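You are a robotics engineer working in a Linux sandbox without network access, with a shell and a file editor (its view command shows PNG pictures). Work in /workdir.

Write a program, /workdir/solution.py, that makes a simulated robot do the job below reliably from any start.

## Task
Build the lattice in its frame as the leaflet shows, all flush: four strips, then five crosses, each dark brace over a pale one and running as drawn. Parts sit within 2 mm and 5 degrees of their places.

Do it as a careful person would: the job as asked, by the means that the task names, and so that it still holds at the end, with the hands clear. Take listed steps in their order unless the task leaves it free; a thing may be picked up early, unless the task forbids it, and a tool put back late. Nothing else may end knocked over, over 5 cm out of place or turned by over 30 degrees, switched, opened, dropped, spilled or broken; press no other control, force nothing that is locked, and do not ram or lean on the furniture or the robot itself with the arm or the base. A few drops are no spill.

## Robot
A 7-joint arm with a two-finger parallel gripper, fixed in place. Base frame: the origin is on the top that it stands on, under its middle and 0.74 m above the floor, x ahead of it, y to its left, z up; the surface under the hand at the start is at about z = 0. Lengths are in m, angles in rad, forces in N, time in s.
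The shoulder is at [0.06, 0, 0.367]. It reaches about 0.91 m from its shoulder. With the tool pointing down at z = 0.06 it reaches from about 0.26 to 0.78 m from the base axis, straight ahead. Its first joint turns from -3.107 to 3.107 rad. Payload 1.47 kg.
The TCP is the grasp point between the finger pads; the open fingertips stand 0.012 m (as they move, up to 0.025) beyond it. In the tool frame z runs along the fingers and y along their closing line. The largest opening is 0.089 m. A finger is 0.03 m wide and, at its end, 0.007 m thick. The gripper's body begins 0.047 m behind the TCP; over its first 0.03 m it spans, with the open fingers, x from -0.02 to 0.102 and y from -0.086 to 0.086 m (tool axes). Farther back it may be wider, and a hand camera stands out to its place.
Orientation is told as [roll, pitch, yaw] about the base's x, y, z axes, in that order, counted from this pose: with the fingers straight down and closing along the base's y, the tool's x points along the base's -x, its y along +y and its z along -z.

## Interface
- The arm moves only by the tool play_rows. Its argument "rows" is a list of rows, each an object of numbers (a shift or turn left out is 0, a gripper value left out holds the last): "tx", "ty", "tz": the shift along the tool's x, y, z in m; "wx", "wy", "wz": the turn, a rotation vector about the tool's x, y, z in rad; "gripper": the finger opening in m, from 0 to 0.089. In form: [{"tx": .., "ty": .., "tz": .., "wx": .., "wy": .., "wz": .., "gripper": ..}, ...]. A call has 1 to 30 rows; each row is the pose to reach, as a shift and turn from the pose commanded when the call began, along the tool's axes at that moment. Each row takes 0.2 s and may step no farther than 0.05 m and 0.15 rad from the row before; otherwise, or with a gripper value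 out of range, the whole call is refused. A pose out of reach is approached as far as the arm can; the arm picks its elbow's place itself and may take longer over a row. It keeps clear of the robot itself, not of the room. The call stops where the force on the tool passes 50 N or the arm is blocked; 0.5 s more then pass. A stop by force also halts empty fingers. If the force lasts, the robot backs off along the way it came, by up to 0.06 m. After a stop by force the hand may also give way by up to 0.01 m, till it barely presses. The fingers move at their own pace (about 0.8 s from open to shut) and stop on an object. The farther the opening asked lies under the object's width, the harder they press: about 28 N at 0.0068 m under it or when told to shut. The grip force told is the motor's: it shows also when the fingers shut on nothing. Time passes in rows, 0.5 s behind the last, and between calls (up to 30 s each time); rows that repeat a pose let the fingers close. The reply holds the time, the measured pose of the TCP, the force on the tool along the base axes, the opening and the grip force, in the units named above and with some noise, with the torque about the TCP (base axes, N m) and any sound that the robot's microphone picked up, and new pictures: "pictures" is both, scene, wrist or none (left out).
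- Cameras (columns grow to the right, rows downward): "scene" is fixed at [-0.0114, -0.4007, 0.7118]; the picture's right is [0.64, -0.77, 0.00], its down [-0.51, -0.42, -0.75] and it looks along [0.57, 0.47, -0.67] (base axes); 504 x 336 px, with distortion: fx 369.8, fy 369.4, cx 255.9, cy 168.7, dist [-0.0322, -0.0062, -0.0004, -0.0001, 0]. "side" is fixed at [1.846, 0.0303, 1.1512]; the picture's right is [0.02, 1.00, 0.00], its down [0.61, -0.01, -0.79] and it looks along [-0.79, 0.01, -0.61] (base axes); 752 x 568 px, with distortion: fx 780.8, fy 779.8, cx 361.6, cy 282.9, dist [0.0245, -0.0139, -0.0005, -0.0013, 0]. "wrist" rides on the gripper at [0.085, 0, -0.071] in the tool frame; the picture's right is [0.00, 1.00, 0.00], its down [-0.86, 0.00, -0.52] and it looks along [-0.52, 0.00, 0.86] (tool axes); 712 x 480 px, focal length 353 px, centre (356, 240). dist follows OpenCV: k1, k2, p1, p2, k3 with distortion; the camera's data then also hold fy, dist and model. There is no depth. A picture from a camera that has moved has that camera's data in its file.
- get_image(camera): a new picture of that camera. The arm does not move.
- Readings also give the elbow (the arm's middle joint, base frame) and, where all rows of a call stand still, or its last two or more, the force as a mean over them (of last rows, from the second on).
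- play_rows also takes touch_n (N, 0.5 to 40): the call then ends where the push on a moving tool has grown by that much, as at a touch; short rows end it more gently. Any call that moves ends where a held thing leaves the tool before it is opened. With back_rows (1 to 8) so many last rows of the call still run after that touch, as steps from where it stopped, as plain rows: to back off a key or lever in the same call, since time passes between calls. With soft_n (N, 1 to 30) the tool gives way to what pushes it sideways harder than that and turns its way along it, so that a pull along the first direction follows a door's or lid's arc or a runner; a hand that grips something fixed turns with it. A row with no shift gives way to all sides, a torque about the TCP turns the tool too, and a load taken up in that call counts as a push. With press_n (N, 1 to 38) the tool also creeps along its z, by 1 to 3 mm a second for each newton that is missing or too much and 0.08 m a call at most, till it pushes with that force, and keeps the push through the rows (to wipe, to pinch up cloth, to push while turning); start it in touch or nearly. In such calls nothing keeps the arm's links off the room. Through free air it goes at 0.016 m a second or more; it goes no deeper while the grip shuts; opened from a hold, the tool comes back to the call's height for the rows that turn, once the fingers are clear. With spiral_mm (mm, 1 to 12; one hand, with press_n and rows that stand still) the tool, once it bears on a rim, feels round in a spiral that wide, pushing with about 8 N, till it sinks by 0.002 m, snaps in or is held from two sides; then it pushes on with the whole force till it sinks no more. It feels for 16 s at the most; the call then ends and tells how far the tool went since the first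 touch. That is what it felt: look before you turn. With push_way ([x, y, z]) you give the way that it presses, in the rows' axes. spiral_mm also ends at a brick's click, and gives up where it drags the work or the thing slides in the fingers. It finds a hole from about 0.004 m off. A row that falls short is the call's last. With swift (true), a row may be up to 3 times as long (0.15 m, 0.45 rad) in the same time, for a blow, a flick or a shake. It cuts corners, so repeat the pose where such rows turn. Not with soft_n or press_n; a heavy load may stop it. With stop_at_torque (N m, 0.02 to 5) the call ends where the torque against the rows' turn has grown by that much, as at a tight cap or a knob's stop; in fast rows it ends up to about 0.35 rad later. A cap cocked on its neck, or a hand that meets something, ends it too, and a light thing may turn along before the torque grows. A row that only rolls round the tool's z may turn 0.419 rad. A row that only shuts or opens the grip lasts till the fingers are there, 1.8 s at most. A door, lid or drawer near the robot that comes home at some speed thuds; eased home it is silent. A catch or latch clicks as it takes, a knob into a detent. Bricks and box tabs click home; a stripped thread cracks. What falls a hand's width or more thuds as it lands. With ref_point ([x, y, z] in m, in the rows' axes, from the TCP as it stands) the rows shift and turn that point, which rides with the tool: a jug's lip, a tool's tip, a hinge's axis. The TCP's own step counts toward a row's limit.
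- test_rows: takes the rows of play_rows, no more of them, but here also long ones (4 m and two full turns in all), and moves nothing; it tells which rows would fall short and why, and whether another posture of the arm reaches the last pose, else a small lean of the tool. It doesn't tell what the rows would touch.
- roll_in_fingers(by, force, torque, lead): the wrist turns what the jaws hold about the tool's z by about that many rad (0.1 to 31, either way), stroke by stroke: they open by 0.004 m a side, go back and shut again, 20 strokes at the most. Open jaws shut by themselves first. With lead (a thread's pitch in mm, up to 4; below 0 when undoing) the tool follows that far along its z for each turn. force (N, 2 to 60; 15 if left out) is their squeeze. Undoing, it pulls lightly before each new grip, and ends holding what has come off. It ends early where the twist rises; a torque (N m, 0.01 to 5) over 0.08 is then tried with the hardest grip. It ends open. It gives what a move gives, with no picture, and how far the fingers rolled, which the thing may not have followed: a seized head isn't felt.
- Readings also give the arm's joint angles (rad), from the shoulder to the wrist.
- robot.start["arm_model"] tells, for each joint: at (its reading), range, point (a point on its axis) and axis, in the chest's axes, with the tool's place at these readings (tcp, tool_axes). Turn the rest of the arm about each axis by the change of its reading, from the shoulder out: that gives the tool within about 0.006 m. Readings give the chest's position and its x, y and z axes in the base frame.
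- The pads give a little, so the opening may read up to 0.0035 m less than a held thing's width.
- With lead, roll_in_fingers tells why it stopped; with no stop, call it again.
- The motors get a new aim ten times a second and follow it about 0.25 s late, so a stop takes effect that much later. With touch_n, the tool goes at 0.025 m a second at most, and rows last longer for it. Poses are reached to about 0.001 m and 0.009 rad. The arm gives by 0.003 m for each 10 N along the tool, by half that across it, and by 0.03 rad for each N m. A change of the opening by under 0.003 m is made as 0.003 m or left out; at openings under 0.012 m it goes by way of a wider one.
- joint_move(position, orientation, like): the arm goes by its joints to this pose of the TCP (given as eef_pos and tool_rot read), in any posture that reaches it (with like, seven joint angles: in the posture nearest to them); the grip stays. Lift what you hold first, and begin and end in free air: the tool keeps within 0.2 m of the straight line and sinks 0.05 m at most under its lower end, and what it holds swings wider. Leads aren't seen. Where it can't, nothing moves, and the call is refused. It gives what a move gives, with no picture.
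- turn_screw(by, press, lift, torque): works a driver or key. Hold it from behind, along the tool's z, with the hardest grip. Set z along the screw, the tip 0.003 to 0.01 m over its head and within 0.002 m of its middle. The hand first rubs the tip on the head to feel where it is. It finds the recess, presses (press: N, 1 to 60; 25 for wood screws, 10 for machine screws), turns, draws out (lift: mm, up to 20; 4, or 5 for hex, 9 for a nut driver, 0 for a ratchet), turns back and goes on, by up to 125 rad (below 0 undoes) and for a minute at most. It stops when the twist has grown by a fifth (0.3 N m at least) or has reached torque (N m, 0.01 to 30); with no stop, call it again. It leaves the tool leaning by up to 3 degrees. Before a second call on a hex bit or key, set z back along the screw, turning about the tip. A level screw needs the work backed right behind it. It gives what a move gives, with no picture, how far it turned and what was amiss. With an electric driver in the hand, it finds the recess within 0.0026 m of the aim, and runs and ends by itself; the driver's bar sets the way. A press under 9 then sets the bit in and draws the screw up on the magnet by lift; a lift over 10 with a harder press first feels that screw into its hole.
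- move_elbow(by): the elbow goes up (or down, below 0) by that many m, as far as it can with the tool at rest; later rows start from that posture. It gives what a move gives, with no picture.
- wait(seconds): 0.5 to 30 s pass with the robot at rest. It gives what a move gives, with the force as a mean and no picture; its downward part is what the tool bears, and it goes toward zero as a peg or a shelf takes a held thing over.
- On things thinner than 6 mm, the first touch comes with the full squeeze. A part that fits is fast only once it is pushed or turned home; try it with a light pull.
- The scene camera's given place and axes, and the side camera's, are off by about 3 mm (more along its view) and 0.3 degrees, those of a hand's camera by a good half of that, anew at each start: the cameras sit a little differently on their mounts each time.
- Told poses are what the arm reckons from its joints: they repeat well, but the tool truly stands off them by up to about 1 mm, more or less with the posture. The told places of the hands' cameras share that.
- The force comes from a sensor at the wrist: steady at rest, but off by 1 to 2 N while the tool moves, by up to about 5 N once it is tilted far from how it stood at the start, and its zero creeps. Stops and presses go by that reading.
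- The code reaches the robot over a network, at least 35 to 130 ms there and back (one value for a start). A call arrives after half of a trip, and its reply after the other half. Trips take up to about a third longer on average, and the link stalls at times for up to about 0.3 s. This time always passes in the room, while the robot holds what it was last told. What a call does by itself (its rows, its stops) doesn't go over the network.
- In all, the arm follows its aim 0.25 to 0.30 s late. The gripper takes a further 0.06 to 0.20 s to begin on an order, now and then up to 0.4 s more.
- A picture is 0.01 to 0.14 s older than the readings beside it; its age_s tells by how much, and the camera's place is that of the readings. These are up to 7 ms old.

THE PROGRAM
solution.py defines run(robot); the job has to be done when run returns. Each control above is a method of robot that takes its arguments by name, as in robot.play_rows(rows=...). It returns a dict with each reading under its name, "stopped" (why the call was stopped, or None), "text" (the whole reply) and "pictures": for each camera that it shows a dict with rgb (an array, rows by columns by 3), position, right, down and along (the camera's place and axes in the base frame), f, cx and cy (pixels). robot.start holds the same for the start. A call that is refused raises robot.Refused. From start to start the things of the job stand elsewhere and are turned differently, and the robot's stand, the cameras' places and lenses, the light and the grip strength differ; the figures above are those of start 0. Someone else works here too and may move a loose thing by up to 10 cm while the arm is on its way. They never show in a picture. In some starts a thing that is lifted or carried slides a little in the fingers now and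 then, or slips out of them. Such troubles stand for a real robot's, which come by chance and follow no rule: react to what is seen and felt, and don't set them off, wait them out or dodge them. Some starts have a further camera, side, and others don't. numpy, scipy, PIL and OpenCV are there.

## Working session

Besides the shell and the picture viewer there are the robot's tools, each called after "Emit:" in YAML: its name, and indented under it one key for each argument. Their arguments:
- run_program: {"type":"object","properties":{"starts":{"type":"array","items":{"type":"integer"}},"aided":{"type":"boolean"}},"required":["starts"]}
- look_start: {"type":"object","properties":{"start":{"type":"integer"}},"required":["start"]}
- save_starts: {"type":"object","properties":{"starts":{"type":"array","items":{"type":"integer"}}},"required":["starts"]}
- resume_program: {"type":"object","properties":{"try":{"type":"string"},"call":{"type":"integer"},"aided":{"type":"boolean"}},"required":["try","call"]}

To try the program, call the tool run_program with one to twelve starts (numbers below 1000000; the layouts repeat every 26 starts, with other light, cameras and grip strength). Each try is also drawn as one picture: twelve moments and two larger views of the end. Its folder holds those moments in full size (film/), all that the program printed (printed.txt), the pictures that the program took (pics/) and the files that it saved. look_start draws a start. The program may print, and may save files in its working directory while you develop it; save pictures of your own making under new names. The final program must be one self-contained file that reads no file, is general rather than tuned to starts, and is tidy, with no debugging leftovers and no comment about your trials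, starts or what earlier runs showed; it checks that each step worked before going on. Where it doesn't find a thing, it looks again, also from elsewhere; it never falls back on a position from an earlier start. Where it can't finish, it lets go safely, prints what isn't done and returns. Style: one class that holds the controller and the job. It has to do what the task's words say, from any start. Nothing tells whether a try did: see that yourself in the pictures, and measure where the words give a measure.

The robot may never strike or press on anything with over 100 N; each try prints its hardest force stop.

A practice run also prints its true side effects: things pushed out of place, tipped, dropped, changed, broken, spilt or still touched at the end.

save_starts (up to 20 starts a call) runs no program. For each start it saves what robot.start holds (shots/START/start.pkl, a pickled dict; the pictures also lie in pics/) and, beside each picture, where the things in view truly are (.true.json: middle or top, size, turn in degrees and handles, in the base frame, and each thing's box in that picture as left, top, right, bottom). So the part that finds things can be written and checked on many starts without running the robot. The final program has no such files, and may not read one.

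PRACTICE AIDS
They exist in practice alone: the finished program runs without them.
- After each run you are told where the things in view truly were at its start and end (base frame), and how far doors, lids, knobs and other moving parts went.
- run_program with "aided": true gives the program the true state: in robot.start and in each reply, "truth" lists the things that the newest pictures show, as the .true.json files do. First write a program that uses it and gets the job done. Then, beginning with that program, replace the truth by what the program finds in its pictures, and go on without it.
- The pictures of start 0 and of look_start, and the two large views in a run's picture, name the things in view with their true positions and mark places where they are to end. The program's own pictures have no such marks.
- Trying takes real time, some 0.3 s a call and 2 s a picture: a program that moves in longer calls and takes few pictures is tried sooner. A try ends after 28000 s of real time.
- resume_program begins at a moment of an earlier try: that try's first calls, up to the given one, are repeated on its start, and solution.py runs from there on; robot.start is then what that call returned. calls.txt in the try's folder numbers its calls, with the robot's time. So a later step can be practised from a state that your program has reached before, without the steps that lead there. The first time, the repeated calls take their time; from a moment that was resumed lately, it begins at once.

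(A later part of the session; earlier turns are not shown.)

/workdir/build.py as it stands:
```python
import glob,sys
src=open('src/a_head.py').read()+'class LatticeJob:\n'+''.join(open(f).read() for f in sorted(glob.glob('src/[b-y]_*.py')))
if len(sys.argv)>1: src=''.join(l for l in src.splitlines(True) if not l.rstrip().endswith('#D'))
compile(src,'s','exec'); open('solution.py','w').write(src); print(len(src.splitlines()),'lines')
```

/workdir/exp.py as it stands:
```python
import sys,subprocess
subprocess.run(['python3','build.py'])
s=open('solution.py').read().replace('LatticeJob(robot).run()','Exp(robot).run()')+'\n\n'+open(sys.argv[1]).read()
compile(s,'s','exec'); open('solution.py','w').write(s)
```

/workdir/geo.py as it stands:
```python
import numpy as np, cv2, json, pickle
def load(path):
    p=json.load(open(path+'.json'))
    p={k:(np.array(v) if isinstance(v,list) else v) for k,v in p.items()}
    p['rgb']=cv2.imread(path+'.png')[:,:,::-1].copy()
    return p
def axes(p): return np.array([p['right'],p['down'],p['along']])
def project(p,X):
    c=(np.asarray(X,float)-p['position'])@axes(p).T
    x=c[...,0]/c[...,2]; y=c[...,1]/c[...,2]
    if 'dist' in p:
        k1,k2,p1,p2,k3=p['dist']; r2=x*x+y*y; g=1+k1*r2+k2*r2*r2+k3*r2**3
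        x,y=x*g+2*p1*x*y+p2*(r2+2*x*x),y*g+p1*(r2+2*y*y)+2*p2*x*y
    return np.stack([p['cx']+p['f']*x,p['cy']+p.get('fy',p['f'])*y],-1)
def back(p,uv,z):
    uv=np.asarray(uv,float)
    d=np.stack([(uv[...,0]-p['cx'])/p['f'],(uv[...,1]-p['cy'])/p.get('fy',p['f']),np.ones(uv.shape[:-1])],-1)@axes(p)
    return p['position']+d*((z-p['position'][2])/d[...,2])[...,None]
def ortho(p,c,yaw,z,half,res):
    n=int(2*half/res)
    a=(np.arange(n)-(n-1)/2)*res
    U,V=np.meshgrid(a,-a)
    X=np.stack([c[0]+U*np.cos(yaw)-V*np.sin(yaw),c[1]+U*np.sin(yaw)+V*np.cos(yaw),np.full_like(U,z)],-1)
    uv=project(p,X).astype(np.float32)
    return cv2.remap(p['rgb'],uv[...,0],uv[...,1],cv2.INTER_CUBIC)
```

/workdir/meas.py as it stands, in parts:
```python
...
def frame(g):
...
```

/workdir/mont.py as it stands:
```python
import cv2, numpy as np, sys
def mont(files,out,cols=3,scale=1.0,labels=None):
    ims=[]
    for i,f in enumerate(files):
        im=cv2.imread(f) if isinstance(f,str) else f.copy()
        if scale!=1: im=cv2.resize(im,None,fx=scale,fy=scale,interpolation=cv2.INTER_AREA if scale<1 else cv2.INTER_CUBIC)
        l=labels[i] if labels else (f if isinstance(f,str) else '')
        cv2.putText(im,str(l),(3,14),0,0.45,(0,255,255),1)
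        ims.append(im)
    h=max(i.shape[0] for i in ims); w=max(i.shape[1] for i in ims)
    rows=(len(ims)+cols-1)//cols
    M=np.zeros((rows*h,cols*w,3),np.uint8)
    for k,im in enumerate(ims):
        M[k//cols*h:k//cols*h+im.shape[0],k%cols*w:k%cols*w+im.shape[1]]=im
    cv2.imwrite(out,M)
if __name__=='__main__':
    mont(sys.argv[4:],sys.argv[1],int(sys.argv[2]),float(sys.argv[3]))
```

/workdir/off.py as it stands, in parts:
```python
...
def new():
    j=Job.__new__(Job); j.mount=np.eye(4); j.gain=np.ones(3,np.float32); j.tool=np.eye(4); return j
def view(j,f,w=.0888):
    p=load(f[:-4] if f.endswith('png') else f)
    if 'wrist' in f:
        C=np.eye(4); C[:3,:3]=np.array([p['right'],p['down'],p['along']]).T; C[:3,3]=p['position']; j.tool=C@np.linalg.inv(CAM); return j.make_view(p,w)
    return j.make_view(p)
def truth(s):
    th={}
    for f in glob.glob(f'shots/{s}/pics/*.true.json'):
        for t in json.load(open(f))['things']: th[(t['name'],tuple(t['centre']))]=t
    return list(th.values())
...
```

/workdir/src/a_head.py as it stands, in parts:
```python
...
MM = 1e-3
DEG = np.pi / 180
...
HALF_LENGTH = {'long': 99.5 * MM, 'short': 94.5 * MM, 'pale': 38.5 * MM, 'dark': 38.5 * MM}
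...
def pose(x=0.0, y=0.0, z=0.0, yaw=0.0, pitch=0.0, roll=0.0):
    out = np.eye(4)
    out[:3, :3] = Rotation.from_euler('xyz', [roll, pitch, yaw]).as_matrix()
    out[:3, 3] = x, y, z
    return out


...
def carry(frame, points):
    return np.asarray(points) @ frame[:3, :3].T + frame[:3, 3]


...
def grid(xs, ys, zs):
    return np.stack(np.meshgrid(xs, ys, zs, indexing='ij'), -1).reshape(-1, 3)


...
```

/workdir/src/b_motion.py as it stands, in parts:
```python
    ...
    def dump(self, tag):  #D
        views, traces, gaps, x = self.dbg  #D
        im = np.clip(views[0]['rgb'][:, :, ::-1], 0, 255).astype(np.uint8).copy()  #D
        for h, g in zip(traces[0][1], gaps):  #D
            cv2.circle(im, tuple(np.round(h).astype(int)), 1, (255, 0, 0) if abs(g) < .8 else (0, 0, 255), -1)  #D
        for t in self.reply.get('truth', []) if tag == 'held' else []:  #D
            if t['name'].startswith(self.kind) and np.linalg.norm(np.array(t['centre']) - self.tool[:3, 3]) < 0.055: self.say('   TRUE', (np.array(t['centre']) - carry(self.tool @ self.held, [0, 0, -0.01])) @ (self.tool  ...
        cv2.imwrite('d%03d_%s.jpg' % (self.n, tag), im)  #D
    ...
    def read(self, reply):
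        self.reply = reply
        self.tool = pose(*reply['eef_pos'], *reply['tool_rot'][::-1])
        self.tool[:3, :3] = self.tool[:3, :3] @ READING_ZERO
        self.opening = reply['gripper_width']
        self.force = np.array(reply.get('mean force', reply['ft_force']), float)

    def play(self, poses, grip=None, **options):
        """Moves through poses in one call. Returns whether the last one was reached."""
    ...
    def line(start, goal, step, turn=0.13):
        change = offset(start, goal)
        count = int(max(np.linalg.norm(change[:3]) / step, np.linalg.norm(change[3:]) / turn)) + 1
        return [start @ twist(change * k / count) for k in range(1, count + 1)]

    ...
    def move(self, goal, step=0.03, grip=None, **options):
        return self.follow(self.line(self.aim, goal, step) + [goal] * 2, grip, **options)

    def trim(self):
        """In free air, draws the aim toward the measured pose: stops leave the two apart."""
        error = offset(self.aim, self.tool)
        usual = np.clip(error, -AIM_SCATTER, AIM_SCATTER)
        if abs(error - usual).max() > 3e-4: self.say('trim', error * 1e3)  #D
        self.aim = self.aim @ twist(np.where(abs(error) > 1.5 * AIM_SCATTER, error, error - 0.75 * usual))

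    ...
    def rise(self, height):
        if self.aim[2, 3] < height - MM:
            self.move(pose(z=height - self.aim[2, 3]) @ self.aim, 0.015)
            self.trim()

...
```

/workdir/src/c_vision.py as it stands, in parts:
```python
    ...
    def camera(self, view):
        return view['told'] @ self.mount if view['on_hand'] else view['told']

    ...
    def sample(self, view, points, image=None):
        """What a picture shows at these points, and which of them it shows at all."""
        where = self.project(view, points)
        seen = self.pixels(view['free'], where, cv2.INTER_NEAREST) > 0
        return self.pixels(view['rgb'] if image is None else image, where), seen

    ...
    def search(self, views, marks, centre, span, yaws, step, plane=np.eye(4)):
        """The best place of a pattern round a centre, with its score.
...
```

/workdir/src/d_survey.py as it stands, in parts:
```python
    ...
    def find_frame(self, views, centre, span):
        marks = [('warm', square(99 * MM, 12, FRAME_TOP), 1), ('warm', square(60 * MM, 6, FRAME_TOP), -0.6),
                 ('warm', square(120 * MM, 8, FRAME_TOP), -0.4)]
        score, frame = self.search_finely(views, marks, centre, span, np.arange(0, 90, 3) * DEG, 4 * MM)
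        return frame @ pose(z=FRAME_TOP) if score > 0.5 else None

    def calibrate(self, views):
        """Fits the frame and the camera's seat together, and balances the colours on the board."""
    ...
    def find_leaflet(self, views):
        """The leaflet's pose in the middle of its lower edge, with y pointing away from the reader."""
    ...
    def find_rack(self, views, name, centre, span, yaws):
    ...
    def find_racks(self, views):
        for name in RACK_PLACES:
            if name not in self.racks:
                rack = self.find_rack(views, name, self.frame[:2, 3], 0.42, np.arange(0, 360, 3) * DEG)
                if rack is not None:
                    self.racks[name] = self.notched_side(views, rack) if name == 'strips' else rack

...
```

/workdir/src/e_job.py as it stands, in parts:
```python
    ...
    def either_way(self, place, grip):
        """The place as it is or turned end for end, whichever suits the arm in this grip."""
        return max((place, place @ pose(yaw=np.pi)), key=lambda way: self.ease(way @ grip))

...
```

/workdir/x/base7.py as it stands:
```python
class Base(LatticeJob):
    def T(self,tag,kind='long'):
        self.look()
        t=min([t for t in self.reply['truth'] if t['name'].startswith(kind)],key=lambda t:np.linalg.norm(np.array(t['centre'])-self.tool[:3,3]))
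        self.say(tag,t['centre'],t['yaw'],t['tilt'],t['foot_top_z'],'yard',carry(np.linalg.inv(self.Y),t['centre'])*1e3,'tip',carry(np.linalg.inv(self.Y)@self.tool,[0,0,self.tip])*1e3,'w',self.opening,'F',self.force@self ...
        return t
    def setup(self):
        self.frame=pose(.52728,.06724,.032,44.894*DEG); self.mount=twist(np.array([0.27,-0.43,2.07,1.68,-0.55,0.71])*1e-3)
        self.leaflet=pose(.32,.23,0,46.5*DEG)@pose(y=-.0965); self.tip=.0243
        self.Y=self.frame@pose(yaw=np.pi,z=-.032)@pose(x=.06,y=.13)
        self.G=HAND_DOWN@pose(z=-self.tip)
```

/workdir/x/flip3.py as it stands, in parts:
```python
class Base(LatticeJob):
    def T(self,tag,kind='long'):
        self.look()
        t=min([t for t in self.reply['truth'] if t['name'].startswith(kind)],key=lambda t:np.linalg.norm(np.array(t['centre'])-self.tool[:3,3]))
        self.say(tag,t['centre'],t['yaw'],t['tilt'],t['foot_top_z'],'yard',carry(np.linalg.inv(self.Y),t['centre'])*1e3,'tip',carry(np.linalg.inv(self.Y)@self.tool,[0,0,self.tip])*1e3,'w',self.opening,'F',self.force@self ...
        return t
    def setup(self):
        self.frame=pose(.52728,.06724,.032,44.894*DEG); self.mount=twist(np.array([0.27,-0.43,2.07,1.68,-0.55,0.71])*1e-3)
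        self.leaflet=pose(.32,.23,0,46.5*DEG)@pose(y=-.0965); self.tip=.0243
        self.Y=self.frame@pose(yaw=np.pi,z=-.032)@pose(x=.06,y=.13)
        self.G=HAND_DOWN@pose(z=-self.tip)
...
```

```bash
cd /workdir; d=$(ls -d runs/* | tail -1); grep -v KEY $d/log.txt | cut -c1-200; tail -1 $d/calls.txt; ls $d/pics | grep png | tail -12
```

```text
[3 156s] beside [0.595, -0.085, 0.003] -135.0 90 [0.0, 0.006] yard [-0.52 25.65  3.  ] tip [-0.66 48.48  0.3 ] w 0.0 F [ 0.03 -0.42  0.14]
[4 160s] STOP stopped in row 16: the force on the tool changed by as much as was asked; the commanded pose now lies on the row's line, as far along as the tool got [ 2.94 -2.42 -0.36] [594.1 -84.2  25
[5 160s] wall [0.582, -0.073, 0.004] -135.0 87 [0.0, 0.007] yard [0.22 7.97 4.  ] tip [-0.5  24.57  1.5 ] w 0.0 F [-0.37  3.79 -0.36]
[7 162s] 0 [0.582, -0.073, 0.006] -135.0 76 [0.0, 0.011] yard [0.22 7.97 6.  ] tip [-0.57 23.84  5.3 ] w 0.0 F [-0.29  5.23  0.5 ]
time_s: 162.1
eef_pos: [0.5934, -0.0835, 0.0296]
tool_rot: [0.016, 0.005, -2.361]
ft_force: [3.9, -3.5, 0.5]
ft_torque: [-0.15, -0.15, 0.0]
gripper_width: 0.0
grasp_force: 16.2
joint angles: [0.068, 0.764, -0.215, 1.922, 0.316, 0.471, -1.148]
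elbow: [0.3, 0.0051, 0.5429]
joints allow a turn about the tool's z of: [4.712, -2.793]
chest position: [-0.0, 0.0001, 0.367]
chest axes: [[1.0, 0.0, 0.0], [0.0, 1.0, 0.0], [0.0, 0.0, 1.0]]
[9 164s] 1 [0.582, -0.073, 0.007] -135.0 67 [0.0, 0.014] yard [0.22 7.97 7.  ] tip [-0.5  23.21  8.1 ] w 0.0 F [0.27 6.08 1.4 ]
[11 167s] 2 [0.582, -0.073, 0.008] -135.0 61 [0.0, 0.016] yard [0.22 7.97 8.  ] tip [-0.57 22.57 10.  ] w 0.0 F [0.48 5.87 2.4 ]
[13 169s] 3 [0.582, -0.072, 0.008] -135.0 51 [-0.001, 0.017] yard [-0.49  7.26  8.  ] tip [-0.73 21.6  12.2 ] w 0.0 F [0.77 4.88 3.  ]
[15 172s] 4 [0.581, -0.071, 0.009] -135.0 39 [0.0, 0.019] yard [-0.49  5.85  9.  ] tip [-0.63 19.2  15.2 ] w 0.0 F [0.13 4.38 4.2 ]
[17 174s] 5 [0.58, -0.07, 0.01] -135.0 24 [0.0, 0.02] yard [-0.48  4.43 10.  ] tip [-0.79 15.73 17.9 ] w 0.0 F [0.35 3.89 5.7 ]
[19 176s] 6 [0.579, -0.07, 0.011] -135.0 58 [0.003, 0.019] yard [ 0.22  3.73 11.  ] tip [-0.39  5.59 16.5 ] w 0.0 F [0.77 2.05 2.  ]
[21 178s] 7 [0.579, -0.069, 0.015] -136.0 90 [0.012, 0.018] yard [-0.48  3.02 15.  ] tip [-0.37 -4.73 18.  ] w 0.0 F [-0.43  1.27  3.  ]
[23 181s] 8 [0.58, -0.07, 0.012] -136.0 70 [0.005, 0.02] yard [-0.48  4.43 12.  ] tip [ 0.22 -8.8  18.7 ] w 0.0 F [-0.79  5.58 -2.3 ]
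[24 182s] trim [ 0.2  -2.61 -1.03  6.01 -1.98 -2.02]
[25 182s] end [0.582, -0.073, 0.008] -135.0 54 [-0.001, 0.016] yard [0.22 7.97 8.  ] tip [  0.06 -11.57  46.7 ] w 0.0 F [ 0.12 -0.57  0.42]
106 182.5 s get_image
109_wrist.png
111_wrist.png
114_wrist.png
116_wrist.png
118_wrist.png
120_wrist.png
123_wrist.png
125_wrist.png
127_wrist.png
129_wrist.png
132_wrist.png
134_wrist.png
```

```bash
cd /workdir; cat x/base7.py - > x/flip3.py <<'E'
class Exp(Base):
    def run(self):
        self.setup(); G=self.G; Y=self.Y
        W=self.either_way(Y,G); s=np.sign(W[:3,0]@Y[:3,0])
        def tool(y,z): return W@pose(y=s*y*MM,z=z*MM)@G
        def tip(): return carry(np.linalg.inv(Y)@self.tool,[0,0,self.tip])[1:]*1e3
        for mode in (1,1.5,2,3,'p','p','p'):
            self.move(tool(48,24),.01,0.0); self.trim(); self.move(tool(48,1),.003,touch_n=4)
            self.move(tool(21,1),.002,touch_n=5); self.T('wall %s'%mode)
            y0=tip()[0]-20
            if mode!='p':
                a=np.linspace(4,73,16)*DEG; r=20+1.3*np.sin(np.minimum(2*a,np.pi/2))-mode
                self.play([tool(y0+u,z) for u,z in zip(r*np.cos(a),r*np.sin(a))]+[tool(y0+6.3,20.5-mode)]*2)
            else:
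                way=(-Y[:3,1]@self.aim[:3,:3]).tolist()
                for k in range(10):
                    self.aim=self.tool
                    self.play([pose(z=.0005*i)@self.aim for i in (0,1,2,3,4,5)],press_n=6,push_way=way); print(tip()-[y0,0])
                    if tip()[0]-y0<16.5: break
                self.aim=self.tool
                self.move(tool(y0+6.3,19),.0015)
            self.T('top')
            self.rise(.05); self.T('end')
            self.move(tool(-10,26),.01); self.move(tool(-10,15),.003); self.move(tool(8,15),.003); self.move(tool(8,26),.01)
E
python3 exp.py x/flip3.py
```

```text
834 lines
```

Emit:
resume_program:
  try: "013_start7"
  call: 81
  aided: true

```text
start 7: the program ran to its end; ended at 318 s after 95 calls; force stops 0; side effects: none; picture: runs/016_start7/film.png
truly, at the start (base frame, m): long lattice strip middle [0.357, -0.038, 0.018], turned 167.0 degrees; long lattice strip middle [0.349, -0.071, 0.018], turned 167.0 degrees; short lattice strip middle [0.341, -0.104, 0.018], turned 167.0 degrees; short lattice strip middle [0.333, -0.137, 0.018], turned 167.0 degrees; pale brace middle [0.712, 0.182, 0.018], turned 150.0 degrees; pale brace middle [0.729, 0.211, 0.018], turned 150.0 degrees; pale brace middle [0.746, 0.241, 0.018], turned 150.0 degrees; pale brace middle [0.763, 0.27, 0.018], turned 150.0 degrees; pale brace middle [0.781, 0.299, 0.018], turned 150.0 degrees; dark brace middle [0.617, 0.237, 0.018], turned 150.0 degrees; dark brace middle [0.634, 0.267, 0.018], turned 150.0 degrees; dark brace middle [0.651, 0.296, 0.018], turned 150.0 degrees; dark brace middle [0.669, 0.325, 0.018], turned 150.0 degrees; dark brace middle [0.686, 0.355, 0.018], turned 150.0 degrees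; leaflet middle [0.316, 0.224, 0.133], turned 46.0 degrees; brace rack middle [0.699, 0.268, 0.007], turned 60.0 degrees
truly, at the end (base frame, m): long lattice strip middle [0.505, 0.089, 0.022], turned -135.0 degrees; long lattice strip middle [0.582, -0.07, 0.008], turned -135.0 degrees; short lattice strip middle [0.342, -0.103, 0.018], turned 167.0 degrees; short lattice strip middle [0.334, -0.136, 0.018], turned 167.0 degrees; pale brace middle [0.712, 0.182, 0.018], turned 150.0 degrees; pale brace middle [0.729, 0.211, 0.018], turned 150.0 degrees; pale brace middle [0.746, 0.241, 0.018], turned 150.0 degrees; pale brace middle [0.763, 0.27, 0.018], turned 150.0 degrees; pale brace middle [0.781, 0.299, 0.018], turned 150.0 degrees; dark brace middle [0.617, 0.237, 0.018], turned 150.0 degrees; dark brace middle [0.634, 0.267, 0.018], turned 150.0 degrees; dark brace middle [0.651, 0.296, 0.018], turned 150.0 degrees; dark brace middle [0.669, 0.325, 0.018], turned 150.0 degrees; dark brace middle [0.686, 0.355, 0.018], turned 150.0 degrees; strip rack middle [0.346, -0.086, 0.007], turned 77.0 degrees; brace rack middle [0.699, 0.268, 0.007], turned 60.0 degrees
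```

```bash
cd /workdir; d=$(ls -d runs/* | tail -1); grep -v -E "KEY|STOP|trim" $d/log.txt | sed -E 's/\[0\.[0-9]+, -?0\.[0-9]+, 0\.[0-9]+\]//' | cut -c1-160; tail -1 $d/calls.txt
```

```text
[4 160s] wall 1  -135.0 86 [0.0, 0.008] yard [0.22 7.97 4.  ] tip [-0.43 23.98  2.  ] w 0.0 F [-0.26  4.02 -0.22]
[6 165s] top  -135.0 13 [0.0, 0.021] yard [-0.48  3.02 10.  ] tip [-0.42  9.97 19.8 ] w 0.0 F [-0.71 -0.14  1.4 ]
[8 166s] end  -135.0 11 [0.0, 0.021] yard [-0.48  3.02 10.  ] tip [ 0.21 10.66 25.3 ] w 0.0 F [-0.04 -0.44  0.02]
[16 182s] wall 1.5  -135.0 84 [0.0, 0.008] yard [0.22 7.97 4.  ] tip [-0.29 24.12  2.2 ] w 0.0 F [-0.24  3.87 -0.03]
[18 186s] top  -135.0 18 [0.0, 0.021] yard [-0.48  3.02 10.  ] tip [-0.47 10.58 19.7 ] w 0.0 F [-0.85 -0.    2.  ]
[20 188s] end  -135.0 90 [0.0, 0.006] yard [0.22 7.97 3.  ] tip [ 0.14 10.11 25.7 ] w 0.0 F [ 0.01 -0.43  0.08]
[28 204s] wall 2  -135.0 86 [0.0, 0.007] yard [0.22 7.97 4.  ] tip [-0.43 24.07  2.3 ] w 0.0 F [-0.46  3.72 -0.01]
[30 208s] top  -135.0 10 [0.0, 0.021] yard [-1.19  2.31 10.  ] tip [-0.64  9.95 19.6 ] w 0.0 F [0.35 0.35 2.9 ]
[32 209s] end  -135.0 8 [0.0, 0.021] yard [-0.48  1.6  10.  ] tip [ 0.21 10.35 26.1 ] w 0.0 F [ 0.04 -0.72  0.15]
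[40 225s] wall 3  -135.0 86 [0.0, 0.007] yard [-1.2   7.97  4.  ] tip [-0.14 23.93  2.5 ] w 0.0 F [-0.25  3.58 -0.15]
[42 229s] top  -135.0 19 [0.0, 0.021] yard [-1.19  3.72 10.  ] tip [-0.71 11.32 19.5 ] w 0.0 F [0.57 0.   3.6 ]
[44 231s] end  -135.0 90 [0.0, 0.006] yard [-1.2   7.97  3.  ] tip [-0.07 10.18 25.6 ] w 0.0 F [ 0.04 -0.61  0.27]
[52 247s] wall p  -135.0 87 [0.0, 0.007] yard [-1.2   7.97  4.  ] tip [-0.26 23.91  2.7 ] w 0.0 F [-0.27  3.75  0.05]
[19.7  6.1]
[19.13  8.6 ]
[12.97  8.4 ]
[57 255s] top  -135.0 90 [0.0, 0.006] yard [-1.2   7.97  3.  ] tip [ 0.16 10.94 19.3 ] w 0.0 F [ 0.06 -0.98  0.2 ]
[59 257s] end  -135.0 90 [0.0, 0.006] yard [-1.2   7.97  3.  ] tip [ 0.14 10.59 25.2 ] w 0.0 F [ 0.08 -0.73 -0.04]
[67 272s] wall p  -135.0 85 [0.0, 0.008] yard [-1.2   7.97  4.  ] tip [-0.14 23.98  3.  ] w 0.0 F [-0.36  3.41  0.12]
[19.37  6.7 ]
[18.66  9.3 ]
[17.03 12.9 ]
[14.7 15.2]
[73 282s] top  -135.0 8 [0.0, 0.02] yard [-1.19  2.31 10.  ] tip [-0.56  9.17 19.8 ] w 0.0 F [1.23 0.94 6.77]
[75 284s] end  -135.0 0 [0.0, 0.02] yard [-1.18  0.9  10.  ] tip [-0.04  5.37 21.7 ] w 0.0 F [-0.02 -0.83  0.08]
[83 299s] wall p  -135.0 86 [0.0, 0.007] yard [-1.2   7.97  4.  ] tip [ 0.02 24.07  2.5 ] w 0.0 F [ 0.04  3.78 -0.02]
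[19.22  6.5 ]
[18.8  8.4]
[17.64 12.2 ]
[15.19 15.1 ]
[89 309s] top  -135.0 45 [0.0, 0.019] yard [-1.9   3.02 10.  ] tip [ 0.53  6.27 15.8 ] w 0.0 F [0.17 1.7  3.18]
[91 310s] end  -135.0 45 [0.0, 0.018] yard [-1.9   4.43  9.  ] tip [ 0.3   5.42 21.6 ] w 0.0 F [ 0.14 -0.93  0.24]
176 317.7 s play_rows
```

```bash
cd /workdir; cat o3.py | head -30; cat > o7.py <<'E'
from off import *
import pickle,io,contextlib
import matplotlib; matplotlib.use('Agg')
E
python3 o7.py; cat > o8.py <<'E'
from off import *
import pickle,re
def survey(d):
    j=new(); j.racks={}; j.taken=set()
    fs=sorted(glob.glob(f'{d}/pics/*wrist.png'))[1:10]
    vs=[view(j,f) for f in fs[:4]]
    m=re.search(r'frame \[\s*(\S+)\s+(\S+?)\s*\]',open(d+'/log.txt').read()); c=np.array([float(m[1]),float(m[2])])*1e-3
    j.frame=j.find_frame(vs,c,.05); j.calibrate(vs); j.leaflet=j.find_leaflet(vs); j.find_racks(vs)
    vs+=[view(j,f) for f in fs[4:]]; j.calibrate(vs)
    return j,vs
if __name__=='__main__':
    j,vs=survey('runs/011_start9')
    ims=[np.clip(v['rgb'][:,:,::-1],0,255).astype(np.uint8) for v in vs[:4]]
    cv2.imwrite('v/a.png',np.vstack([np.hstack(ims[:2]),np.hstack(ims[2:])]))
    j.find_rack(vs[:4],'strips',(.655,-.204),.05,np.arange(0,360,3)*DEG)
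E
python3 o8.py
```

```text
from off import *
LE={1:(0.367,0.358,37),2:(0.300,0.317,49),3:(0.286,0.290,51),4:(0.347,-0.230,117),7:(0.316,0.224,46),13:(0.337,0.387,44)}
for s in LE:
    print('==',s,LE[s],[(t['name'],t['centre'][:2],t['yaw']) for t in truth(s) if 'rack' in t['name']])
    j=new(); t=time.time(); j.racks={}; j.taken=set()
    V0=[view(j,f'runs/008_start{s}/pics/000_{c}') for c in('scene','wrist')]
    j.frame=j.find_frame(V0,(.3,0),.7)
    V=[view(j,f) for f in sorted(glob.glob(f'runs/008_start{s}/pics/*wrist.png'))[1:]]
    j.frame=j.find_frame(V[:4],j.frame[:2,3],.04); j.calibrate(V)
    np.set_printoptions(precision=3)
    j.leaflet=j.find_leaflet(V[:4]); j.align_frame(V); p=j.read_plan(V); print(yaw_of(j.frame)/DEG,p and [int(a/DEG) for c,a in p]); j.find_racks(V[:4]); print(time.time()-t)
calibration 0.97 [ 0.01  1.13 -0.74  0.01  1.65  0.2 ] [0.9  0.94 0.95]
leaflet 1.77 [ 0.36 -0.25] 132.0
rack strips 1.02 [0.3  0.23] -219.0
notches 6.1417847 42.49263
rack braces 1.65 [0.3  0.21] -217.5
calibration 0.96 [-0.26  1.37 -0.45  0.79  1.42  1.89] [0.89 0.93 0.94]
rack strips 0.95 [ 0.65 -0.2 ] -65.2Traceback (most recent call last):
  File "/workdir/o7.py", line 3, in <module>
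    import matplotlib; matplotlib.use('Agg')
    ^^^^^^^^^^^^^^^^^
ModuleNotFoundError: No module named 'matplotlib'
```

View /workdir/v/a.png

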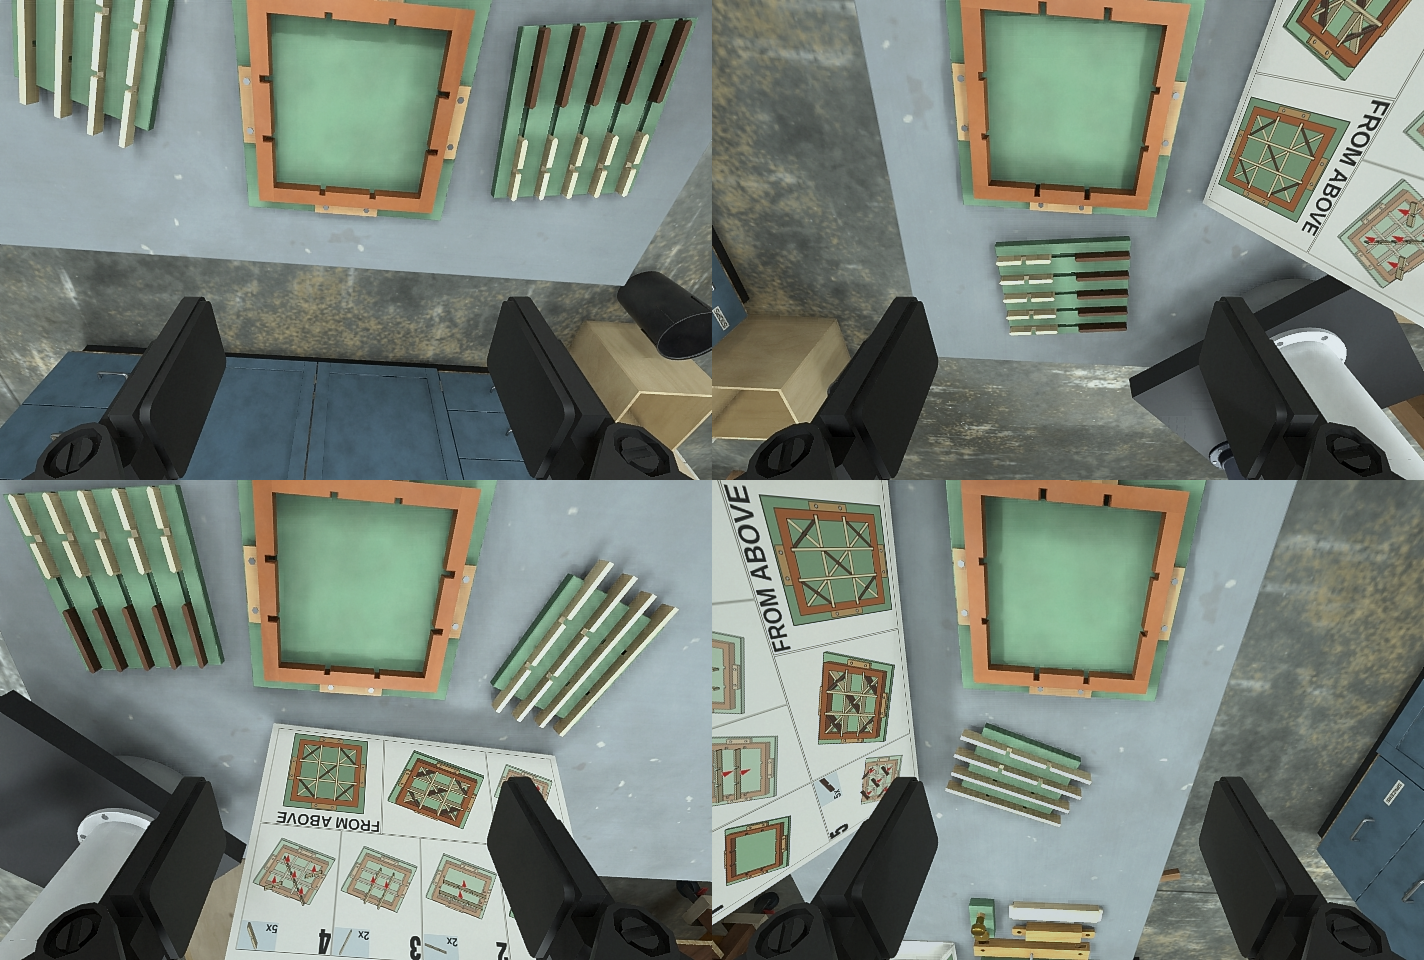

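```bash
cd /workdir; cat > o9.py <<'E'
from o8 import *
import io,contextlib
def faces(kind,P):
    h=HALF_LENGTH[kind]; xs=np.r_[-.7,-.55,.55,.7]*h
    return {'top':(carry(P,grid(xs,0,0)),P[:3,2]),'s1':(carry(P,grid(xs,.003,-.006)),P[:3,1]),'s2':(carry(P,grid(xs,-.003,-.006)),-P[:3,1])}
data={}
for d in sorted(glob.glob('runs/01[01]_*')):
    s=int(d.split('start')[1])
    with contextlib.redirect_stdout(io.StringIO()): j,vs=survey(d)
    st={}
    def add(key,pts,n,minc=.3):
        for v in vs:
            c,seen=j.sample(v,pts); ray=j.camera(v)[:3,3]-pts; ray/=np.linalg.norm(ray,axis=1)[:,None]
            ok=seen&(ray@n>minc)&(ray[:,2]>.7)
            st.setdefault(key,[]).extend(c[ok])
    for t in truth(s):
        k=t['name'].split()[0]
        if k in HALF_LENGTH:
            for f,(pts,n) in faces(k,pose(*t['centre'][:2],.028,t['yaw']*DEG)).items(): add(('dark' if k=='dark' else 'pale')+('T' if f=='top' else 'S'),pts,n)
    for k in range(4):
        S=j.frame@pose(yaw=k*np.pi/2)
        add('rim',carry(S,grid([-.06,0,.06],.099,0)),S[:3,2]); add('wall',carry(S,grid([-.06,0,.06],.09,-.01)),-S[:3,1]); add('cleat',carry(S,grid([-.015,0,.015],.118,-.011)),S[:3,2])
        add('table',carry(S,grid([-.13,.13],.145,-.032)),S[:3,2])
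    print(s,j.gain)
    for k,c in st.items():
        c=np.array(c)+4; data.setdefault(k,[]).append(c)
pickle.dump(data,open('v/col.pkl','wb'))
cols={'paleT':(0,255,255),'paleS':(0,180,0),'darkT':(255,0,255),'darkS':(255,0,0),'rim':(0,0,255),'wall':(0,0,130),'cleat':(0,140,255),'table':(128,128,128)}
im=np.full((700,1400,3),235,np.uint8)
for g in np.arange(-.3,1.01,.1):
    for o in (0,700): x=o+int((g+.3)*530); cv2.line(im,(x,0),(x,700),(200,200,200)); cv2.putText(im,'%.1f'%g,(x,695),0,.4,(0,0,0))
for g in np.arange(-.9,.21,.1): y=int((.2-g)*620); cv2.line(im,(0,y),(700,y),(200,200,200)); cv2.putText(im,'%.1f'%g,(0,y),0,.4,(0,0,0))
for g in range(0,290,20): y=int((290-g)*2.4); cv2.line(im,(700,y),(1400,y),(200,200,200)); cv2.putText(im,'%d'%g,(700,y),0,.4,(0,0,0))
for i,(k,c) in enumerate(data.items()):
    c=np.vstack(c); w=np.log(c[:,0]/c[:,1]); b=np.log(c[:,2]/c[:,1])
    for a,bb,g in zip(w,b,c[:,1]):
        cv2.circle(im,(int((a+.3)*530),int((.2-bb)*620)),1,cols[k],-1); cv2.circle(im,(700+int((a+.3)*530),int((290-g)*2.4)),1,cols[k],-1)
    cv2.putText(im,k,(600,20+18*i),0,.6,cols[k],2)
cv2.imwrite('v/a.png',im)
E
python3 o9.py
```

```text
0 [0.96 1.   1.01]Traceback (most recent call last):
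  File "/workdir/o9.py", line 9, in <module>
    with contextlib.redirect_stdout(io.StringIO()): j,vs=survey(d)
                                                         ~~~~~~^^^
  File "/workdir/o8.py", line 7, in survey
    m=re.search(r'frame \[\s*(\S+)\s+(\S+?)\s*\]',open(d+'/log.txt').read()); c=np.array([float(m[1]),float(m[2])])*1e-3
                                                                                                ~^^^
TypeError: 'NoneType' object is not subscriptable
```

View /workdir/v/a.png

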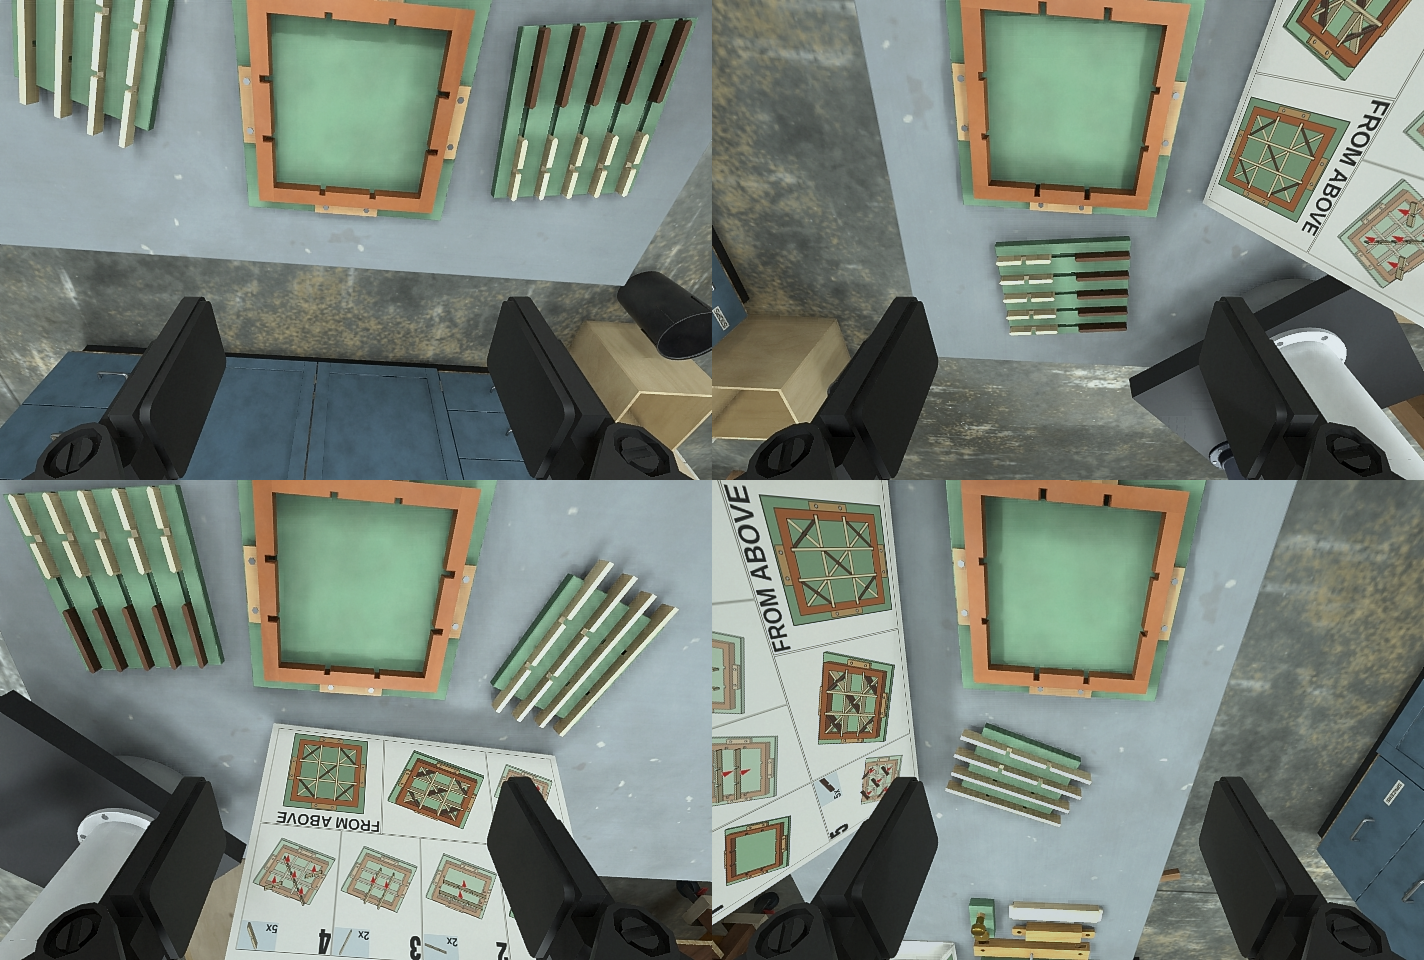

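```bash
cd /workdir; python3 - <<'E'
s=open('o8.py').read()
a=s.index("    m=re.search"); b=s.index("    j.frame=")
s=s[:a]+"    c=vs[0]['tool'][:2,3]\n"+s[b:]
open('o8.py','w').write(s)
E
python3 o9.py
```

```text
0 [0.96 1.   1.01]
1 [1.17 1.01 0.92]
2 [0.97 1.01 1.  ]
3 [1.04 1.07 1.1 ]
1 [1.16 1.01 0.92]
10 [0.89 0.93 0.94]
11 [0.94 0.94 0.92]
4 [1.02 1.03 1.  ]
6 [0.96 0.96 0.96]
7 [0.94 1.01 1.03]
8 [1.02 1.02 0.97]
9 [0.89 0.93 0.94]
```

View /workdir/v/a.png

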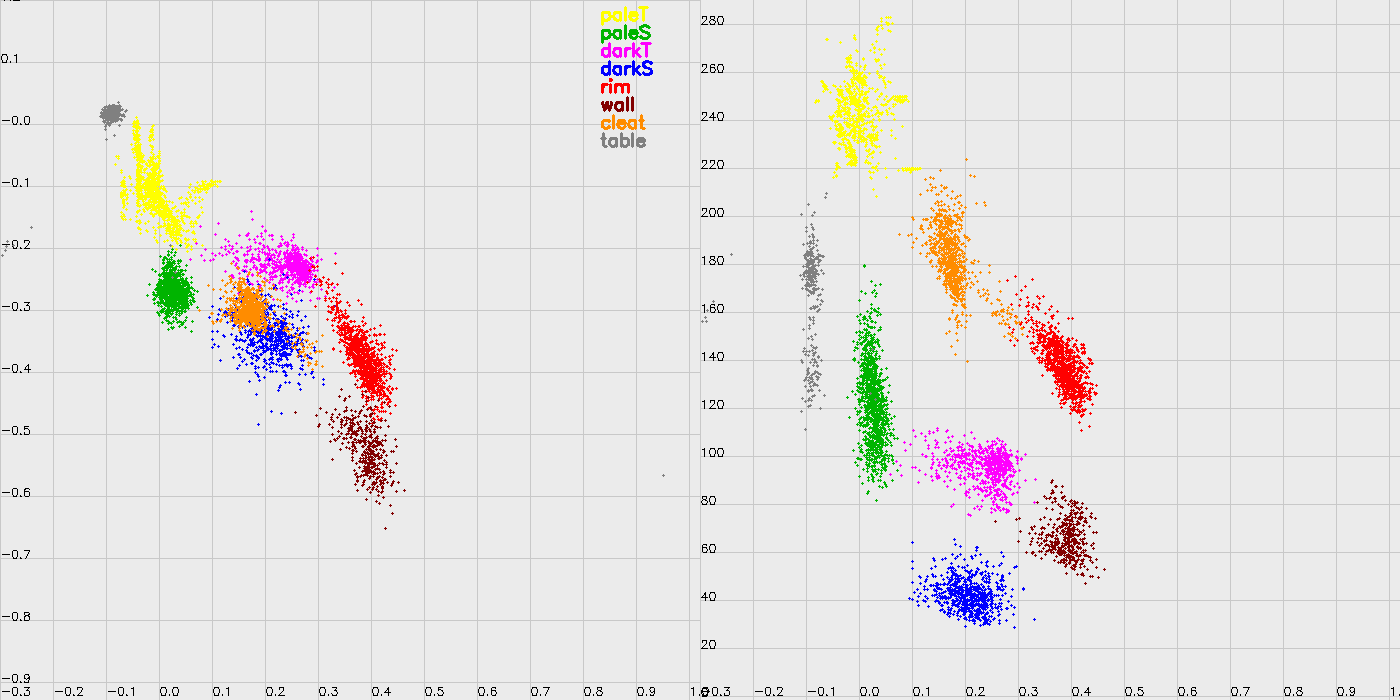

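```bash
cd /workdir; cp -r src v/src_v2; grep -h " part " runs/01[01]_*/log.txt | sed -E 's/.*part ([a-z]+) score ([0-9.-]+) share ([0-9.]+) fit \[(.*)\].*/\1 \2 \3 \4/' | python3 -c "
import sys,numpy as np
R={}
for l in sys.stdin:
    p=l.split(); R.setdefault(p[0],[]).append(list(map(float,p[1:])))
np.set_printoptions(precision=2,suppress=True)
for k,v in R.items(): v=np.array(v); print(k,len(v)); print(np.percentile(v,[0,5,50,95,100],axis=0))
"; grep -h "touch" runs/01[01]_*/log.txt | sed -E 's/.*touch ([0-9.-]+) F.*/\1/' | sort -n | uniq -c | tr '\n' ' '; grep -h "frame share" runs/01[01]_*/log.txt | awk '{print $5}' | sort -n | head -5;  grep -h "held share" runs/01[01]_*/log.txt | awk '{print $5}' | sort -n | head -12 | tr '\n' ' '; grep -h settled runs/01[01]_*/log.txt | awk '{print $4}' | sort -n | uniq -c | tr '\n' ' '
```

```text
      1 -0.9       4 -0.7       3 -0.6       8 -0.5      13 -0.4      17 -0.3      24 -0.2      16 -0.1      11 -0.0      10 0.0       5 0.1       5 0.2       2 0.3 0.79
0.83
0.83
0.85
0.85
0.04 0.46 0.50 0.50 0.54 0.55 0.59 0.59 0.60 0.60 0.60 0.60      54 0       9 1       7 2       3 3       1 4       2 5       1 11 Traceback (most recent call last):
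  File "<string>", line 5, in <module>
    p=l.split(); R.setdefault(p[0],[]).append(list(map(float,p[1:])))
                                              ~~~~^^^^^^^^^^^^^^^^^^
ValueError: could not convert string to float: '212s]'
```

```bash
cd /workdir; grep -h " part .* score" runs/01[01]_*/log.txt | sed -E 's/.*part ([a-z]+) score ([0-9.-]+) share ([0-9.]+) fit \[(.*)\].*/\1 \2 \3 \4/' | python3 -c "
import sys,numpy as np
R={}
for l in sys.stdin:
    p=l.split(); R.setdefault(p[0],[]).append(list(map(float,p[1:])))
np.set_printoptions(precision=2,suppress=True)
for k,v in R.items(): v=np.array(v); print(k,len(v)); print(np.percentile(v,[0,10,50,90,100],axis=0))
"; sed -n 13,45p runs/011_start6/log.txt | cut -c1-170
```

```text
long 21
[[  0.49   0.64 -12.15  -3.17  -0.14 -20.24]
 [  0.9    0.96  -3.27  -1.72  -0.09  -8.56]
 [  1.25   0.98  -0.32   0.43   0.05   2.72]
 [  1.3    1.     1.38   1.79   0.14   9.28]
 [  1.3    1.     2.59   2.1    0.22  27.67]]
short 17
[[  0.33   1.    -5.46  -1.93  -0.05 -19.96]
 [  0.74   1.    -2.86  -1.79  -0.03 -13.11]
 [  1.21   1.    -0.03   0.62   0.     2.78]
 [  1.25   1.     2.13   1.79   0.04   9.78]
 [  1.27   1.     2.99   2.01   0.19  10.51]]
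pale 25
[[ 1.01  0.93 -1.27 -0.3  -0.13 -8.76]
 [ 1.07  0.98 -1.18 -0.16 -0.08 -7.74]
 [ 1.13  1.   -0.73  0.51 -0.01 -4.4 ]
 [ 1.17  1.    0.44  3.28  0.05 17.31]
 [ 1.2   1.    1.09  3.93  0.09 18.26]]
dark 20
[[  0.99   0.8   -1.44   0.23  -0.16 -13.89]
 [  1.     0.84  -1.27   0.4   -0.16  -8.73]
 [  1.23   0.89  -0.76   0.76  -0.13  -4.97]
 [  1.27   0.98   0.22   1.14  -0.09  -2.03]
 [  1.29   1.     1.99   1.34   0.03  -0.58]]
[27 59s] part long score 1.25 share 0.98 fit [-1.71 -0.17 -0.14  8.28] grow 0.12
[30 65s] grip 0.006 27.6 F [0.33 0.18 0.06] err [-0.08  0.16  0.26 -2.   -0.    0.14] q [-0.096, 0.063]
[34 73s] frame share 0.91 [ 0.09  0.03 -0.05 -1.8   1.47 -0.12] q [-0.065, 0.49]
[34 73s]    TRUE [ 0.02  0.25 -0.09] 1 [0.087, 0.108]
[34 73s] held share 0.97 [-0.44 -0.14 -0.25 -0.   -0.3   2.11] grow 0.15 w 0.006 px {-5: 3.4, -4: -0.0, 5: 0.7, 14: -2.4}
[37 78s]    settled 2 [0.01 0.01]
[38 80s]    B [-2. -3.] [-1.97  0.36 -2.53] [0.36 2.58] F [ 0.01 -0.16  0.09] T [ 0.01 -0.02  0.  ]
[39 82s]    C [ 0. -3.] [ 0.    0.15 -2.6 ] [0.15 2.91] F [-0.   -0.07  0.06] T [-0.01 -0.03 -0.01]
[40 83s]    C [ 1. -3.] [ 0.29  0.29 -2.7 ] [0.29 2.81] F [-1.89 -0.42  0.66] T [-0.01  0.04 -0.03]
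[41 85s]    D [ 0.88 -3.5 ] [ 0.54  0.11 -2.94] [ 0.11 -2.8 ] F [-1.77  0.18  0.76] T [-0.01  0.    0.02]
[42 87s]    E [-0.12 -4.  ] [ 0.4  -0.03 -4.24] [-0.03 -4.1 ] F [-0.69 -0.16  0.38] T [ 0.    0.   -0.01]
[43 89s]    E [-0.12 -8.67] [-0.17 -0.59 -8.94] [-0.59 -8.8 ] F [ 0.19 -0.08  0.17] T [-0.01  0.04  0.  ]
[44 91s]    E [ -0.12 -13.33] [ -0.45  -0.59 -13.64] [ -0.59 -13.5 ] F [ 0.04 -0.21  0.09] T [0.01 0.02 0.  ]
[45 93s]    E [ -0.12 -18.  ] [ -0.02  -0.45 -18.34] [ -0.45 -18.2 ] F [-0.06 -0.05  0.05] T [-0.02 -0.02  0.  ]
[46 93s]    TRUE [ 0.54 -0.07  0.37] 0 [0.014, 0.034]
[46 93s] held share 0.96 [-0.05  0.06  0.23  0.    1.26 -0.26] grow 0.24 w 0.006 px {-5: 2.4, -4: 0.9, 5: 0.7}
[50 102s]   touch -0.3 F [-2.5  -1.75 10.27]
[53 109s]   touch -0.1 F [-2.72 -1.78  8.44]
[54 110s] GRASP long faces lean 0 q7 0.7 margin 0.057
[56 115s] part long score 1.30 share 1.00 fit [-1.59 -0.61 -0.12  9.28] grow 0.11
[59 121s] grip 0.006 27.2 F [-0.03 -0.05  0.09] err [-0.32 -0.04  0.28  0.    0.    2.52] q [-0.079, 0.033]
[62 125s] elbow [0.347, -0.003, -0.744, 2.901, -0.009, 0.241, 0.731]
[64 129s] frame share 0.86 [-0.08 -0.15  0.09  0.04  0.86 -0.03] q [-0.23, 0.55]
[64 129s]    TRUE [-0.5   0.   -0.15] 1 [0.087, 0.107]
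[64 129s] held share 0.97 [-0.64 -0.05 -0.16 -0.    2.14  1.77] grow 0.13 w 0.006 px {-5: 2.7, -4: 0.8, 5: 1.1, 14: -3.5}
[65 132s]    settled 0 [0.33 0.1 ]
[66 134s]    B [-2. -3.] [-2.14  0.4  -2.1 ] [0.17 2.9 ] F [0.04 0.11 0.  ] T [-0.01  0.04  0.01]
[67 135s]    C [ 0. -3.] [-0.16  0.12 -2.6 ] [-0.11  2.4 ] F [-0.01  0.13  0.  ] T [-0.02  0.04 -0.01]
[68 137s]    C [ 1. -3.] [ 0.05  0.32 -2.77] [0.28 2.63] F [-1.72 -0.11  0.61] T [-0.04  0.04 -0.04]
[69 139s]    D [ 0.64 -3.5 ] [ 0.31  0.19 -3.25] [-0.04 -2.42] F [-1.51  0.35  0.61] T [-0.01  0.02  0.02]
[70 140s]    E [-0.36 -4.  ] [-0.47 -0.16 -4.45] [-0.4  -3.62] F [0.08 0.27 0.13] T [-0.01  0.03  0.01]
[71 142s]    E [-0.36 -8.67] [-0.12 -0.09 -8.85] [-0.33 -8.02] F [-0.1   0.42  0.16] T [-0.05  0.02  0.01]
[72 144s]    E [ -0.36 -13.33] [ -0.47   0.4  -14.05] [  0.17 -13.22] F [0.04 0.28 0.16] T [-0.03 -0.04  0.  ]
```

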